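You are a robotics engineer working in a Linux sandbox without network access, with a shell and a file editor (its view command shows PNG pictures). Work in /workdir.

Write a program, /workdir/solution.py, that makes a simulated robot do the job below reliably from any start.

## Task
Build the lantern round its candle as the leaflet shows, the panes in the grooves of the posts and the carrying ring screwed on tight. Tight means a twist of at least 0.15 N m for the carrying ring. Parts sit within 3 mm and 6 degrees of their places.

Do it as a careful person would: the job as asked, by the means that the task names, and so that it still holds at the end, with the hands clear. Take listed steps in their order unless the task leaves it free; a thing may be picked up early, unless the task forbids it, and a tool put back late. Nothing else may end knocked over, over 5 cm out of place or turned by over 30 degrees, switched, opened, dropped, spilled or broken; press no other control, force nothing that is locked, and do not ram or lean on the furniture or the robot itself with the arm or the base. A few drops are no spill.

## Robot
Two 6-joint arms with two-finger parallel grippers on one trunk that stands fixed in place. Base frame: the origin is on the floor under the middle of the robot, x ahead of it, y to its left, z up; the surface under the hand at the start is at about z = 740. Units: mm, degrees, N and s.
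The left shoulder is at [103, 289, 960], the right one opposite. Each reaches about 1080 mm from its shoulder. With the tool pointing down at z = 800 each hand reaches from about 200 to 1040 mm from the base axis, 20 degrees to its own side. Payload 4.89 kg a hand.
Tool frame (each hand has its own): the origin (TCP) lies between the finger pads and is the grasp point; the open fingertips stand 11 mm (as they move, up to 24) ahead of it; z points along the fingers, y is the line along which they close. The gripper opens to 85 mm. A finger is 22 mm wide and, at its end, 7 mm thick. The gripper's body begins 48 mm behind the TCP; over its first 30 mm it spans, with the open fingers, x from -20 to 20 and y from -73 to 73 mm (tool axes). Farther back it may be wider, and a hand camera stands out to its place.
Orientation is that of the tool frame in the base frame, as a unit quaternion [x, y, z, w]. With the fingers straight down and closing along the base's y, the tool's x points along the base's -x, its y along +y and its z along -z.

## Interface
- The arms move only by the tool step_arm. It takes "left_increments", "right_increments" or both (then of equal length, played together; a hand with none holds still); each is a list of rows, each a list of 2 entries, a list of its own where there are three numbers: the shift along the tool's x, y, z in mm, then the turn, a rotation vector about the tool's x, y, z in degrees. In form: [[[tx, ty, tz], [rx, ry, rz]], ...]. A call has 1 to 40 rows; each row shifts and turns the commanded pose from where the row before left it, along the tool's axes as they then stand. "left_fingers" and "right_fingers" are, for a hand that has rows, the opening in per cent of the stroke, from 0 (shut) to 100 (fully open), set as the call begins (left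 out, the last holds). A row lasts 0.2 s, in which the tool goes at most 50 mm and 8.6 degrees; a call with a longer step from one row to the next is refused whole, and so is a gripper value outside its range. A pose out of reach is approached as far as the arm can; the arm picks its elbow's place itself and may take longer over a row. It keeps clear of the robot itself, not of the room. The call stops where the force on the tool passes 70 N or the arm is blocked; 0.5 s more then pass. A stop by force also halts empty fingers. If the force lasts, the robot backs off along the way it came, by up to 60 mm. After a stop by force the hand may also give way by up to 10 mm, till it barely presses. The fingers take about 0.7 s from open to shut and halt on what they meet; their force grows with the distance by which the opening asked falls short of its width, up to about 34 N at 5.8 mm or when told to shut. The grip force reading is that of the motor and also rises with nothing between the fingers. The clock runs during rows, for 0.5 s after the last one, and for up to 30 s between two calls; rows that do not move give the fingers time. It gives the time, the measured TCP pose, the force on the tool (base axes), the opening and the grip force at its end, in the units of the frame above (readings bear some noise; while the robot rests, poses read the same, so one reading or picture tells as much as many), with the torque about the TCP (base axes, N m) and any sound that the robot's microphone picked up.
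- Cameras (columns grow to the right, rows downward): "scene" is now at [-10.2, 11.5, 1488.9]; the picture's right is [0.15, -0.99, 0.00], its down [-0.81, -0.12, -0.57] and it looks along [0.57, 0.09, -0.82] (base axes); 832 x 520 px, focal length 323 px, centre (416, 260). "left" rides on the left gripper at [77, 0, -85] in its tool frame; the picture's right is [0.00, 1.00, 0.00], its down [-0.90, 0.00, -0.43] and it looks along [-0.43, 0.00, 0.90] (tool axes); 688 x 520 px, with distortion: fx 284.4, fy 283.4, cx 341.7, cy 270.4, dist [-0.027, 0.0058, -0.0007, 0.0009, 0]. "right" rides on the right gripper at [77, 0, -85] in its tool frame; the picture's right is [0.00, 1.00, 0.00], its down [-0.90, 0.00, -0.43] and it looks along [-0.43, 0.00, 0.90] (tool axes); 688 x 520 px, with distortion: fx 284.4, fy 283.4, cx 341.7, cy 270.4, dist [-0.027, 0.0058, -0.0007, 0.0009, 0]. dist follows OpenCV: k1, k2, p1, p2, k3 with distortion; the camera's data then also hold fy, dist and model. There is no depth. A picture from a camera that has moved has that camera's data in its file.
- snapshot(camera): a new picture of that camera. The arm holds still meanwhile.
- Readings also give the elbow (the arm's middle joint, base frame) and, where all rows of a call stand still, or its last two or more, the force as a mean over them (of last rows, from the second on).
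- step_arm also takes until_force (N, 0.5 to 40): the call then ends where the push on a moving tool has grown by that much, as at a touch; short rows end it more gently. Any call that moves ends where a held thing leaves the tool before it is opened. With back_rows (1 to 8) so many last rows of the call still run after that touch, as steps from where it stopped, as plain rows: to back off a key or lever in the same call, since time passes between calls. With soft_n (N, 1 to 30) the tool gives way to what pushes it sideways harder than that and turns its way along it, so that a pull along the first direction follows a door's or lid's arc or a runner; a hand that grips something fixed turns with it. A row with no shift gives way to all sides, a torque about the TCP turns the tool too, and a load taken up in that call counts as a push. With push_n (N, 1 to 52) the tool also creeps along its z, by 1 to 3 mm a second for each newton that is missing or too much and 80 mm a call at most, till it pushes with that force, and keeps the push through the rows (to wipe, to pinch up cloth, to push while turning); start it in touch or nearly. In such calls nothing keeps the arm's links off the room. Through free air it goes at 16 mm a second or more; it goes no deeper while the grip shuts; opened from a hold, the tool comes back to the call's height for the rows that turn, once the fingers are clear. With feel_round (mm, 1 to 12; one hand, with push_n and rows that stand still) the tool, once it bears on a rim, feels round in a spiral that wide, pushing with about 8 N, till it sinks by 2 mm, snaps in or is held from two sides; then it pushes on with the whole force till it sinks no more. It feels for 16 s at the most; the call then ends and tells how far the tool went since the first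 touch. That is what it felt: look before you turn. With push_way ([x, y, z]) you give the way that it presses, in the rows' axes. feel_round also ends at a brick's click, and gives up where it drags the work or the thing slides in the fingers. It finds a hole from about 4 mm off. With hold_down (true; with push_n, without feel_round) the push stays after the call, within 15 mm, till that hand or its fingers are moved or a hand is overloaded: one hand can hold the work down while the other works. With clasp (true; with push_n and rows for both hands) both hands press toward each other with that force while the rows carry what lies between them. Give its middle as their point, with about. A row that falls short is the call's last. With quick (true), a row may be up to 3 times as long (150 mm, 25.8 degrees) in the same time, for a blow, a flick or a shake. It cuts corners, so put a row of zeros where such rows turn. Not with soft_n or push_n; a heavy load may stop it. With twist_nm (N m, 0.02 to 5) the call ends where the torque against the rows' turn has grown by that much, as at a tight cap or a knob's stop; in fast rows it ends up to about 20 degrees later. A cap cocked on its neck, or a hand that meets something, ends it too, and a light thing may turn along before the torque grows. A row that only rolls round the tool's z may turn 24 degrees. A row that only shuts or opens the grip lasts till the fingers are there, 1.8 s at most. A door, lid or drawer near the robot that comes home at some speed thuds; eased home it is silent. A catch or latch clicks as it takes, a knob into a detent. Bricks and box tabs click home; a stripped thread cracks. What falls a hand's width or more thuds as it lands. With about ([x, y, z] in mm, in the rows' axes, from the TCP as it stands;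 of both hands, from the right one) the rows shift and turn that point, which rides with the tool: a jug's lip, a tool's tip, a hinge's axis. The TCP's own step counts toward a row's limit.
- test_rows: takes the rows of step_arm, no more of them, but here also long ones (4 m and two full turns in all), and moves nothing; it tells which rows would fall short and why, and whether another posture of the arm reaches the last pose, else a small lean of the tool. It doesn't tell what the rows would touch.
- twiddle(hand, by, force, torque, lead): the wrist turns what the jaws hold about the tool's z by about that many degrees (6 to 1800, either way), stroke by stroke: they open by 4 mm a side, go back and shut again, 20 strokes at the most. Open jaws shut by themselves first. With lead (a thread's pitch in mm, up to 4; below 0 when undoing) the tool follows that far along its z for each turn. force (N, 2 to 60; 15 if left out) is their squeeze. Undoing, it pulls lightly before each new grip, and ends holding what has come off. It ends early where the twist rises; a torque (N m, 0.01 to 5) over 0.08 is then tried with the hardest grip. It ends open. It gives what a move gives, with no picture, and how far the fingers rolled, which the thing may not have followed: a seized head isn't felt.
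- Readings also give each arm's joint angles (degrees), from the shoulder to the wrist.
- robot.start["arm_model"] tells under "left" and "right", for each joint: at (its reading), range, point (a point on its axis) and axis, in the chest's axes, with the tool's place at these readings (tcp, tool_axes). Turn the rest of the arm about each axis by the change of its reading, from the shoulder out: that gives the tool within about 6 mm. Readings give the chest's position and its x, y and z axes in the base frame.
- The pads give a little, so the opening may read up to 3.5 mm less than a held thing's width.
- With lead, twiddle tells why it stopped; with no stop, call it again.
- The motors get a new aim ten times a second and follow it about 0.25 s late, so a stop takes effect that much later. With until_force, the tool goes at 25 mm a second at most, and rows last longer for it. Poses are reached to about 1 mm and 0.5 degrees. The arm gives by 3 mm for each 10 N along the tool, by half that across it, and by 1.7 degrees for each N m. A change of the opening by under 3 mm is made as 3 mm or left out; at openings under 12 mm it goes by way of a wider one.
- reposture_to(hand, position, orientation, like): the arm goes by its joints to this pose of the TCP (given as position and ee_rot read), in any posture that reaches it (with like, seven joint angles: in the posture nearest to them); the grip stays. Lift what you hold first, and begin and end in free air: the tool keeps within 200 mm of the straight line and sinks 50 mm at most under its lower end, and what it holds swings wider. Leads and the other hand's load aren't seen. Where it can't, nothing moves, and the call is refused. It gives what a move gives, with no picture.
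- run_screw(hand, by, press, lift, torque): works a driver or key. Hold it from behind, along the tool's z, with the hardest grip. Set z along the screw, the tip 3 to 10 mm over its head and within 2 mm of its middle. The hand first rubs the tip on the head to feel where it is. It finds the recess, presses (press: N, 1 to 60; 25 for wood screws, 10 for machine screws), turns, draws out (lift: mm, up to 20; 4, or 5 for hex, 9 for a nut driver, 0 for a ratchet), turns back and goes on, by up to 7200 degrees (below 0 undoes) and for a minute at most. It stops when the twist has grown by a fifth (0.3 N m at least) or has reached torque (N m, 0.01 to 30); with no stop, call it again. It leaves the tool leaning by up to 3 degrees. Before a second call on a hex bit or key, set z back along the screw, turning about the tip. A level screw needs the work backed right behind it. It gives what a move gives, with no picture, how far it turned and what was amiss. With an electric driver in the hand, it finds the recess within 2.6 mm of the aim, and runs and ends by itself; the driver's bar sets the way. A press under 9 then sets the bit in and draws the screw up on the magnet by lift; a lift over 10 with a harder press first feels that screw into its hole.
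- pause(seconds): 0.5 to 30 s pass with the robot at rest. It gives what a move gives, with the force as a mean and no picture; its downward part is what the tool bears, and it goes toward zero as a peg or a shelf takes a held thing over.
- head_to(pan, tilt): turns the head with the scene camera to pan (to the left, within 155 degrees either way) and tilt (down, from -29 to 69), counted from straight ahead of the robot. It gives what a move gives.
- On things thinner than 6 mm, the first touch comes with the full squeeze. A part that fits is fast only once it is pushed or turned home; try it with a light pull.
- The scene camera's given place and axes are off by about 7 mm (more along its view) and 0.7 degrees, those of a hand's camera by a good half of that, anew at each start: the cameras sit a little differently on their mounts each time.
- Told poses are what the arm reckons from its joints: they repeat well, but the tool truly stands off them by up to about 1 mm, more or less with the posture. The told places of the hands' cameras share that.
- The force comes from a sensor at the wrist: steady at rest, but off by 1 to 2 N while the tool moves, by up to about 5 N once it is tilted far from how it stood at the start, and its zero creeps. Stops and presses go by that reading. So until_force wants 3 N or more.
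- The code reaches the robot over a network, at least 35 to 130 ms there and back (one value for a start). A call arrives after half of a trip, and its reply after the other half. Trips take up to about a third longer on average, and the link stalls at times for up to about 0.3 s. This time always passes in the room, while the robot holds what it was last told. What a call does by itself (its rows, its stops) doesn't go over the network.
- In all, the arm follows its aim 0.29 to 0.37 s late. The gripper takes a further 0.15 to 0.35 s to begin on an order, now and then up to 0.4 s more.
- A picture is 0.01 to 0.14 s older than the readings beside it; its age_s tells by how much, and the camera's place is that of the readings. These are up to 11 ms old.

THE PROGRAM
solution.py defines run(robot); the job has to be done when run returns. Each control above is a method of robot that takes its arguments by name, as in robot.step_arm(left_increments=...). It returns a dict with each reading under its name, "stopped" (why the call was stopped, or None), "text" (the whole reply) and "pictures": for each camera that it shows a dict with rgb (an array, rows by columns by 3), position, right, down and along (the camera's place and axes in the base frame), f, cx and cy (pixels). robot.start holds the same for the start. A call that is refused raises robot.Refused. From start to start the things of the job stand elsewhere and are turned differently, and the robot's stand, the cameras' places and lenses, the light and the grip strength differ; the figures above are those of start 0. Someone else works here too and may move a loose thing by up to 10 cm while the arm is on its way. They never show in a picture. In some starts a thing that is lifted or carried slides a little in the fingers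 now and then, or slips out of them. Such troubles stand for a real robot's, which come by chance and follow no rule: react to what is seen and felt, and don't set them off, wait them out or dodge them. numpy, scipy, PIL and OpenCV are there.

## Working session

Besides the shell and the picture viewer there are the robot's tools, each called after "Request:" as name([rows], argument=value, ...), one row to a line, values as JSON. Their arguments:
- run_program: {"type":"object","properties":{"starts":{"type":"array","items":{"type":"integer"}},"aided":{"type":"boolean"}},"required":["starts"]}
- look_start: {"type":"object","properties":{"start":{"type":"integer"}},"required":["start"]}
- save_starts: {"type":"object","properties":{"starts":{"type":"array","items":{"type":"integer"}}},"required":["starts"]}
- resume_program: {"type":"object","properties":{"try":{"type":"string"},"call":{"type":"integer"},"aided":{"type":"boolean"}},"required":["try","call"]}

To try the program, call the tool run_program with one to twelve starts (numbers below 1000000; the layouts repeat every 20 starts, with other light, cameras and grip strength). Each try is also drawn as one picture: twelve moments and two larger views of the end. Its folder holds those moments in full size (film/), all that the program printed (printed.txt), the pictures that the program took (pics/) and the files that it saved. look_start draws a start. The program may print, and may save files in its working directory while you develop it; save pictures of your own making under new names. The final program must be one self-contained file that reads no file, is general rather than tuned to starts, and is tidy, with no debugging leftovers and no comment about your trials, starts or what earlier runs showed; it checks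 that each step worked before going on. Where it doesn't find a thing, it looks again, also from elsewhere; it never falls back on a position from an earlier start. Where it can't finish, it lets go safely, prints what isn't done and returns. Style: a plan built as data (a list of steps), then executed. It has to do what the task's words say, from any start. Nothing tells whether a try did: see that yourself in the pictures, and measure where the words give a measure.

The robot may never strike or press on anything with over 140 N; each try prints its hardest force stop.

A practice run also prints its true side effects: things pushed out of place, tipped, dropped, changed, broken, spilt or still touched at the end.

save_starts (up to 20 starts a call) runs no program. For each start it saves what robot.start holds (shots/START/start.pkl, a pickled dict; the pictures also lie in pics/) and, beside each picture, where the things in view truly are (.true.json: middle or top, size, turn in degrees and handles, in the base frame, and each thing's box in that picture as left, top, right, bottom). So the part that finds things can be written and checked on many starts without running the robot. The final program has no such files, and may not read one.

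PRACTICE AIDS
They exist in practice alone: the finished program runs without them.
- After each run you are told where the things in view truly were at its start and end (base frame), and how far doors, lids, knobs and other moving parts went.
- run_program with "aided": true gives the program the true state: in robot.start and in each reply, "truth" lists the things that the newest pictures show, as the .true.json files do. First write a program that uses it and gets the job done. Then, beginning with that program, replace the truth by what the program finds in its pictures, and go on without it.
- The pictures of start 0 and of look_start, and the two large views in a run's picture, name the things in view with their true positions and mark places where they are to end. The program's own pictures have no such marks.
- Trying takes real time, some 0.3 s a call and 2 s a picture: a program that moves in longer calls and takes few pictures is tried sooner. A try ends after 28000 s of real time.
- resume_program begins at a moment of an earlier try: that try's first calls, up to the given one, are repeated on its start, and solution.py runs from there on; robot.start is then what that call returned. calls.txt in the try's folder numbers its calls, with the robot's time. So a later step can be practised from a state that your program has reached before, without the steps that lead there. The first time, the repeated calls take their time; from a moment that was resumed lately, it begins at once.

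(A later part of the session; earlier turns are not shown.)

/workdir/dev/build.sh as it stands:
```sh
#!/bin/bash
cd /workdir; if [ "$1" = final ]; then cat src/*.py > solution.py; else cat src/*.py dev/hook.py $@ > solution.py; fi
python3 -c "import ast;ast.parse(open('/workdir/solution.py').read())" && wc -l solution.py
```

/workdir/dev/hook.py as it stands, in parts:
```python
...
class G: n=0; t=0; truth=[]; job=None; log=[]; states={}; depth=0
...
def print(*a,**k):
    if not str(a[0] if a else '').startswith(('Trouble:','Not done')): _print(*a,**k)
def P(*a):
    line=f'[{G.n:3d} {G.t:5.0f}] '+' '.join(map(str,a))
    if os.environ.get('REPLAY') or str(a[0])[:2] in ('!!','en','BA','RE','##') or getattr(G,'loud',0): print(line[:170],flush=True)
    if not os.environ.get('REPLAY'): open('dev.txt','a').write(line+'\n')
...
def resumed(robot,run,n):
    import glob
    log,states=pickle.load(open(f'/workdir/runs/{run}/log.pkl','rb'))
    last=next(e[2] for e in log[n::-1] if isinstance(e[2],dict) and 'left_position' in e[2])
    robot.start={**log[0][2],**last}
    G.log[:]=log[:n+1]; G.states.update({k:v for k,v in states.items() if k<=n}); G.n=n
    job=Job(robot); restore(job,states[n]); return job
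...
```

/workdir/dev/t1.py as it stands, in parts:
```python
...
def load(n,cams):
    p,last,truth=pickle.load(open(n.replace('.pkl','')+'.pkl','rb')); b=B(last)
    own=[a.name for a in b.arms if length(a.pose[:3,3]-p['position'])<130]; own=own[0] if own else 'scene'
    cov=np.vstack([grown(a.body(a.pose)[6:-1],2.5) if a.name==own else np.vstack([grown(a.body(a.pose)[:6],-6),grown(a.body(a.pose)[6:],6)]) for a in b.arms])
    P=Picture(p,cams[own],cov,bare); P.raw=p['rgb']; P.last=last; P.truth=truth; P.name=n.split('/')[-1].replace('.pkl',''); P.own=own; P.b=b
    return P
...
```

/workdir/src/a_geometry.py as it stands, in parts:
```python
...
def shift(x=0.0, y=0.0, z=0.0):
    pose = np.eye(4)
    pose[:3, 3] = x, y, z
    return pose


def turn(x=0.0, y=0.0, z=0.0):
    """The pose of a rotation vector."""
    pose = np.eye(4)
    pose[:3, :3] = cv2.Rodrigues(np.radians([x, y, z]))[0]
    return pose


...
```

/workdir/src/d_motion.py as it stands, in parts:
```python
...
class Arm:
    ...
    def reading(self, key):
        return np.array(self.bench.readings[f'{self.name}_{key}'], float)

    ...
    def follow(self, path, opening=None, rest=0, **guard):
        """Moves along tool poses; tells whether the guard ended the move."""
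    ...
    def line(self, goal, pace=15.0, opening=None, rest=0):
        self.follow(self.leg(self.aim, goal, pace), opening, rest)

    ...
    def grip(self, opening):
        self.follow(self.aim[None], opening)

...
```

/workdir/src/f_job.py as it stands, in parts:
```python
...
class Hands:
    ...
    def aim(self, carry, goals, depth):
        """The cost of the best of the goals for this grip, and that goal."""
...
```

View /workdir/tmp/a.png

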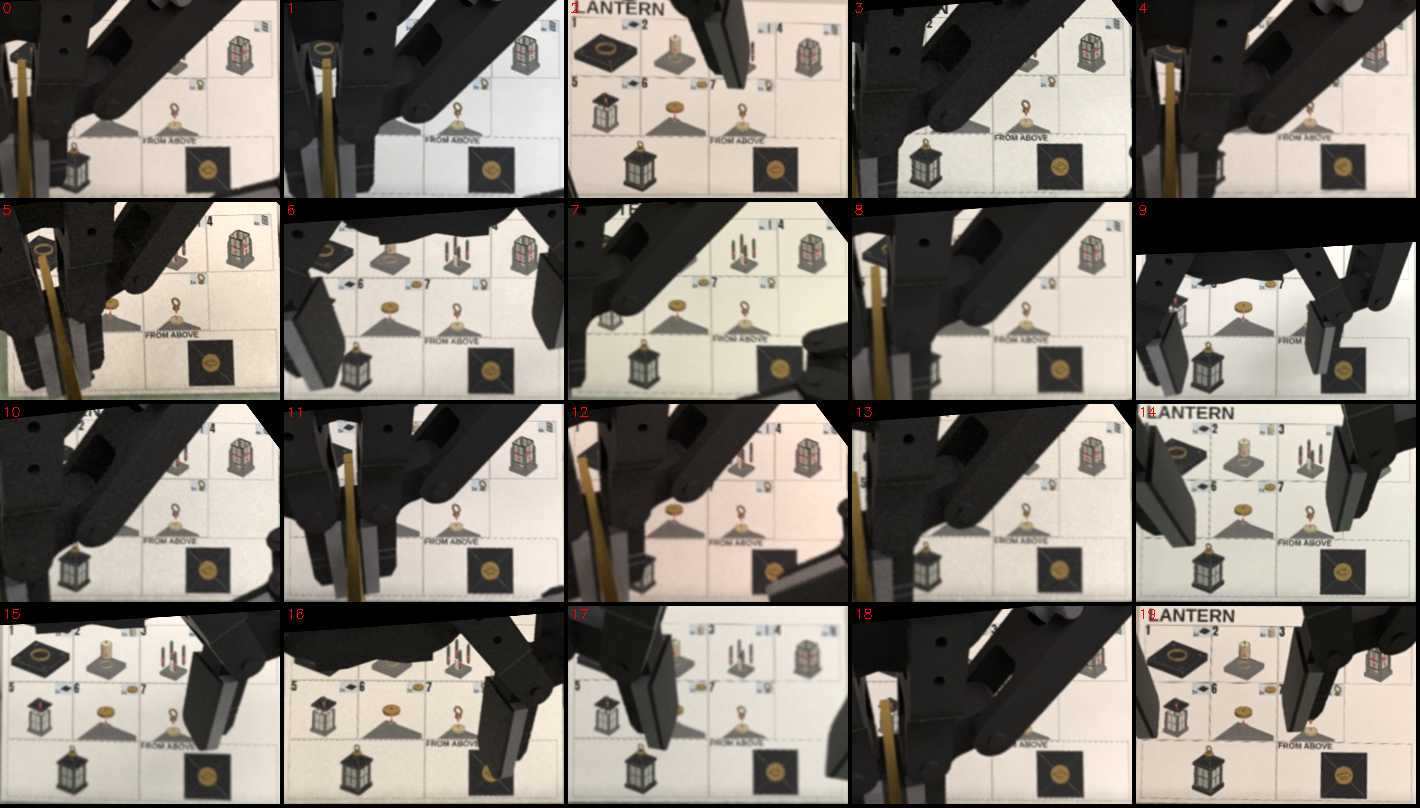

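```bash
cd /workdir; tail -9 runs/032_start53/dev.txt; tail -9 runs/032_start53/calls.txt; cat > tmp/res.py <<'E'
def dev_run(robot):
    job=resumed(robot,'032_start53',359); G.loud=1
    arm=job.hands.carry.arm
    arm.line(arm.aim@shift(z=50),8.0)
    zero=arm.reading('moment')[2]
    arm.grip(0); arm.follow(arm.aim[None],rest=3); P('gripped',arm.opening,arm.reading('moment')[2]-zero)
    for d in [-1]*14+[1]*22:
        arm.follow((arm.aim@turn(z=d))[None],rest=3)
        P(d,round(arm.reading('moment')[2]-zero,3),arm.reading('joint angles')[-1],[t.get('turn_deg',t.get('turn')) for t in G.truth if 'ring' in t['name']])
    arm.grip(40); arm.line(arm.aim@shift(z=-50))
E
dev/build.sh tmp/res.py
```

```text
[349   819] twist 0.09 roll -108 z 1020.4 o 6.5
[350   820] twist 0.08 roll -105 z 1020.4 o 6.8
[351   822] twist 0.17 roll -101 z 1020.4 o 6.8
[352   824] twist 0.13 roll -99 z 1020.4 o 6.8
[353   825] twist 0.26 roll -96 z 1020.4 o 6.8
[354   827] twist 0.23 roll -93 z 1020.2 o 6.8
[355   828] twist 0.30 roll -90 z 1020.2 o 6.8
[359   832] check True 0.94/0.78/0.45 free 0.89/0.83/0.48 true [540.0, 100.0, 1001.0] tilt 0 d=[ 0.1  0.5 -0.3]
[361   841] end; placed 12 real 894 cpu 87
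353 825.1 s step_arm
354 826.7 s step_arm
355 828.3 s step_arm
356 829.7 s step_arm
357 831.8 s step_arm
358 831.9 s snapshot
359 832.1 s snapshot
360 836.5 s step_arm
361 841.0 s step_arm
2087 solution.py
```

Request:
resume_program(try="032_start53", call=359, aided=true)

```text
start 53: the program ran to its end; ended at 898 s after 41 calls; force stops 0; side effects: none; picture: runs/033_start53/film.png
truly, at the start (base frame, mm): battery candle middle [379.0, 60.0, 784.0], turned 56.0 degrees; corner post middle [401.0, 403.0, 838.0], turned -98.0 degrees; corner post middle [394.0, 355.0, 838.0], turned -98.0 degrees; corner post middle [388.0, 308.0, 838.0], turned -98.0 degrees; corner post middle [381.0, 260.0, 838.0], turned -98.0 degrees; framed pane middle [617.0, 365.0, 818.0], turned 34.0 degrees; framed pane middle [638.0, 333.0, 818.0], turned 34.0 degrees; framed pane middle [665.0, 292.0, 818.0], turned 34.0 degrees; framed pane middle [686.0, 260.0, 818.0], turned 34.0 degrees; lantern roof middle [508.0, -294.0, 778.0], turned 18.0 degrees; vent hood middle [369.0, -44.0, 745.0], turned -137.0 degrees; carrying ring middle [552.0, -33.0, 748.0], turned 78.0 degrees; pane holder middle [651.0, 312.0, 752.0], turned -56.0 degrees; post holder middle [391.0, 331.0, 754.0], turned -98.0 degrees; lantern base middle [540.0, 100.0, 757.0], turned -90.0 degrees; leaflet middle [854.0, -188.0, 873.0], turned -102.0 degrees
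truly, at the end (base frame, mm): battery candle middle [540.0, 100.0, 811.0], turned 60.0 degrees; corner post middle [491.0, 150.0, 836.0], turned -91.0 degrees; corner post middle [591.0, 149.0, 836.0], turned 179.0 degrees; corner post middle [490.0, 50.0, 836.0], turned 179.0 degrees; corner post middle [590.0, 49.0, 836.0], turned 179.0 degrees; framed pane middle [541.0, 150.0, 836.0], turned -1.0 degrees; framed pane middle [490.0, 101.0, 836.0], turned 89.0 degrees; framed pane middle [590.0, 100.0, 836.0], turned 89.0 degrees; framed pane middle [540.0, 50.0, 836.0], turned -1.0 degrees; lantern roof middle [540.0, 100.0, 945.0], turned -1.0 degrees; vent hood middle [540.0, 100.0, 970.0], turned -162.0 degrees; carrying ring middle [540.0, 100.0, 1001.0], turned 121.0 degrees; post holder middle [391.0, 332.0, 754.0], turned -98.0 degrees; lantern base middle [540.0, 100.0, 757.0], turned -90.0 degrees; pane holder middle [651.0, 312.0, 752.0], turned -57.0 degrees
[362   838] gripped 6.8 0.22
[363   839] -1 0.03 -90.2 [None]
[364   841] -1 -0.02 -91.2 [None]
[365   842] -1 -0.05 -92.1 [None]
[366   844] -1 -0.1 -93.0 [None]
[367   846] -1 -0.13 -94.0 [None]
[368   847] -1 -0.18 -94.8 [None]
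[369   849] -1 -0.26 -95.9 [None]
[370   850] -1 -0.34 -96.6 [None]
[371   852] -1 -0.36 -97.7 [None]
[372   853] -1 -0.31 -98.8 [None]
[373   855] -1 -0.21 -100.0 [None]
[374   856] -1 -0.12 -100.7 [None]
[375   858] -1 -0.15 -102.0 [None]
[376   860] -1 -0.26 -102.8 [None]
[377   861] 1 -0.03 -102.3 [None]
[378   863] 1 0.01 -101.4 [None]
[379   864] 1 0.03 -100.5 [None]
[380   866] 1 0.07 -99.6 [None]
[381   868] 1 0.11 -98.5 [None]
[382   869] 1 0.17 -97.8 [None]
[383   871] 1 0.17 -96.6 [None]
[384   872] 1 0.25 -95.7 [None]
[385   874] 1 0.31 -94.6 [None]
[386   875] 1 0.23 -93.8 [None]
[387   877] 1 0.28 -92.8 [None]
[388   878] 1 0.21 -91.8 [None]
[389   880] 1 0.39 -90.8 [None]
[390   882] 1 0.35 -89.9 [None]
[391   883] 1 0.43 -89.0 [None]
[392   885] 1 0.27 -88.1 [None]
[393   886] 1 0.38 -87.1 [None]
[394   888] 1 0.31 -86.1 [None]
[395   890] 1 0.49 -85.0 [None]
[396   891] 1 0.51 -84.1 [None]
[397   893] 1 0.6 -83.3 [None]
[398   894] 1 0.6 -82.1 [None]
[400   898] end; placed 12 real 112 cpu 2
```

```bash
cd /workdir; grep -H "slipped out" runs/0[12][0-9]_start*/dev.txt runs/03*_start*/dev.txt 2>/dev/null | sed 's/\/dev.txt//; s/runs\///; s/!! follow: Trouble//' | awk '{k=$0; sub(/:.*/,"",k)} {print}' | cut -c1-110 | tail -60; cat dev/inject.py; cat tmp/ch.py
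```

```text
025_start6:[302   701]  the carrying ring slipped out of the fingers
025_start9:[ 66   162]  the post slipped out of the fingers
026_start18:[1256  1846]  the carrying ring slipped out of the fingers
027_start16:[260   637]  the vent hood slipped out of the fingers
028_start23:[109   254]  the post slipped out of the fingers
028_start26:[ 67   168]  the post slipped out of the fingers
028_start26:[ 92   271]  the post slipped out of the fingers
028_start27:[770  1639]  the roof slipped out of the fingers
028_start31:[269   671]  the carrying ring slipped out of the fingers
028_start34:[244   542]  the roof slipped out of the fingers
028_start34:[322   844]  the carrying ring slipped out of the fingers
028_start34:[392  1153]  the carrying ring slipped out of the fingers
031_start49:[319   728]  the carrying ring slipped out of the fingers
031_start54:[ 44   116]  the candle slipped out of the fingers
032_start22:[329   750]  the carrying ring slipped out of the fingers
032_start55:[ 43   116]  the candle slipped out of the fingers
032_start56:[248   559]  the roof slipped out of the fingers
# forced drops for practising the recovery
_set_in=Job.set_in
def _inj(job,step,carry):
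    rng=G.__dict__.get('rng') or np.random.default_rng(int(abs(job.bench.base.pose[:2,3].sum())*1000)); G.rng=rng
    done=G.__dict__.get('injected') or {}; G.injected=done
    if done.get(step,0)<1 and rng.random()<CHANCE.get(carry.part.name,0):
        done[step]=1; arm=carry.arm
        path=arm.route(shift(z=carry.kind.depth+HOVER)@carry.goal@inverse(arm.hold)); f=rng.uniform(0.1,1)
        arm.follow(path[:max(1,int(f*len(path)))])
        P(f'## DROP {carry.part.name} at {f:.2f} {carry.part.middle}')
        arm.play(np.array([arm.aim]*6),carry.grip.width+14)
        lost,arm.load=arm.load,None; lost.found=False
        raise Trouble('dropped')
    done[step]=1
    return _set_in(job,step,carry)
Job.set_in=_inj
CHANCE={'candle':.5,'post':.35,'pane':0,'roof':.4,'vent hood':.4,'carrying ring':.3}
```

```bash
cd /workdir; cat > tmp/q.py <<'E'
import pickle,numpy as np,glob,re
np.set_printoptions(suppress=True,precision=0,linewidth=200)
for d in sorted(glob.glob('/workdir/runs/0[23]*_start*')):
    try: t=open(d+'/dev.txt').read()
    except: continue
    ev=re.findall(r'\[\s*(\d+)\s+\d+\] !! \w+: Trouble the (.*) slipped out',t)
    if not ev: continue
    log,st=pickle.load(open(d+'/log.pkl','rb'))
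    for n,name in ev:
        n=int(n); e=log[n]
        if len(e)<4: continue
        side='left' if 'left_increments' in e[3] else 'right'
        m=max(i for i in range(n) if len(log[i])>3 and log[i][3].get(side+'_fingers')==0)
        a,b=log[m][2],e[2]
        print(d.split('/')[-1],name,'calls',n-m,'dt',round(b['time_s']-a['time_s'],1),'way',np.array(b[side+'_position'])-a[side+'_position'],(b['stopped'] or '')[:40])
E
python3 tmp/q.py
```

```text
028_start23 post calls 2 dt 5.4 way [ 167. -195.   48.] stopped in row 13 (left hand): the held 
028_start26 post calls 2 dt 7.2 way [ 150. -169.   50.] stopped in row 19 (left hand): the held 
028_start26 post calls 2 dt 8.5 way [  4. 488. 275.] stopped in row 27 (left hand): the held 
028_start27 roof calls 1 dt 2.1 way [-0.  0. 46.] stopped in row 8 (right hand): the held 
028_start31 carrying ring calls 2 dt 4.6 way [64. 10. 40.] stopped in row 9 (right hand): the held 
028_start34 roof calls 1 dt 1.9 way [ 1.  0. 36.] stopped in row 7 (right hand): the held 
028_start34 carrying ring calls 1 dt 2.0 way [ 0.  0. 45.] stopped in row 8 (left hand): the held t
028_start34 carrying ring calls 1 dt 2.2 way [ 0.  0. 50.] stopped in row 9 (right hand): the held 
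031_start49 carrying ring calls 2 dt 7.2 way [ 18.  62. 221.] stopped in row 16 (right hand): the held
031_start54 candle calls 2 dt 4.8 way [-25.  92.  73.] stopped in row 6 (right hand): the held 
032_start22 carrying ring calls 1 dt 2.0 way [-0.  0. 46.] stopped in row 8 (right hand): the held 
032_start55 candle calls 1 dt 2.7 way [ 0. -0. 70.] stopped in row 11 (right hand): the held
032_start56 roof calls 2 dt 5.8 way [  0.  -0. 220.] stopped in row 8 (right hand): the held 
```

```bash
cd /workdir; echo "CHANCE={'candle':.2,'post':.33,'pane':0,'roof':.3,'vent hood':.6,'carrying ring':.15}" > tmp/ch.py; sed -i 's/path=arm.route(shift(z=carry.kind.depth+HOVER)@carry.goal@inverse(arm.hold))/path=arm.route(job.hover(carry)@inverse(arm.hold))/' dev/inject.py; dev/build.sh dev/inject.py tmp/ch.py
```

```text
2094 solution.py
```

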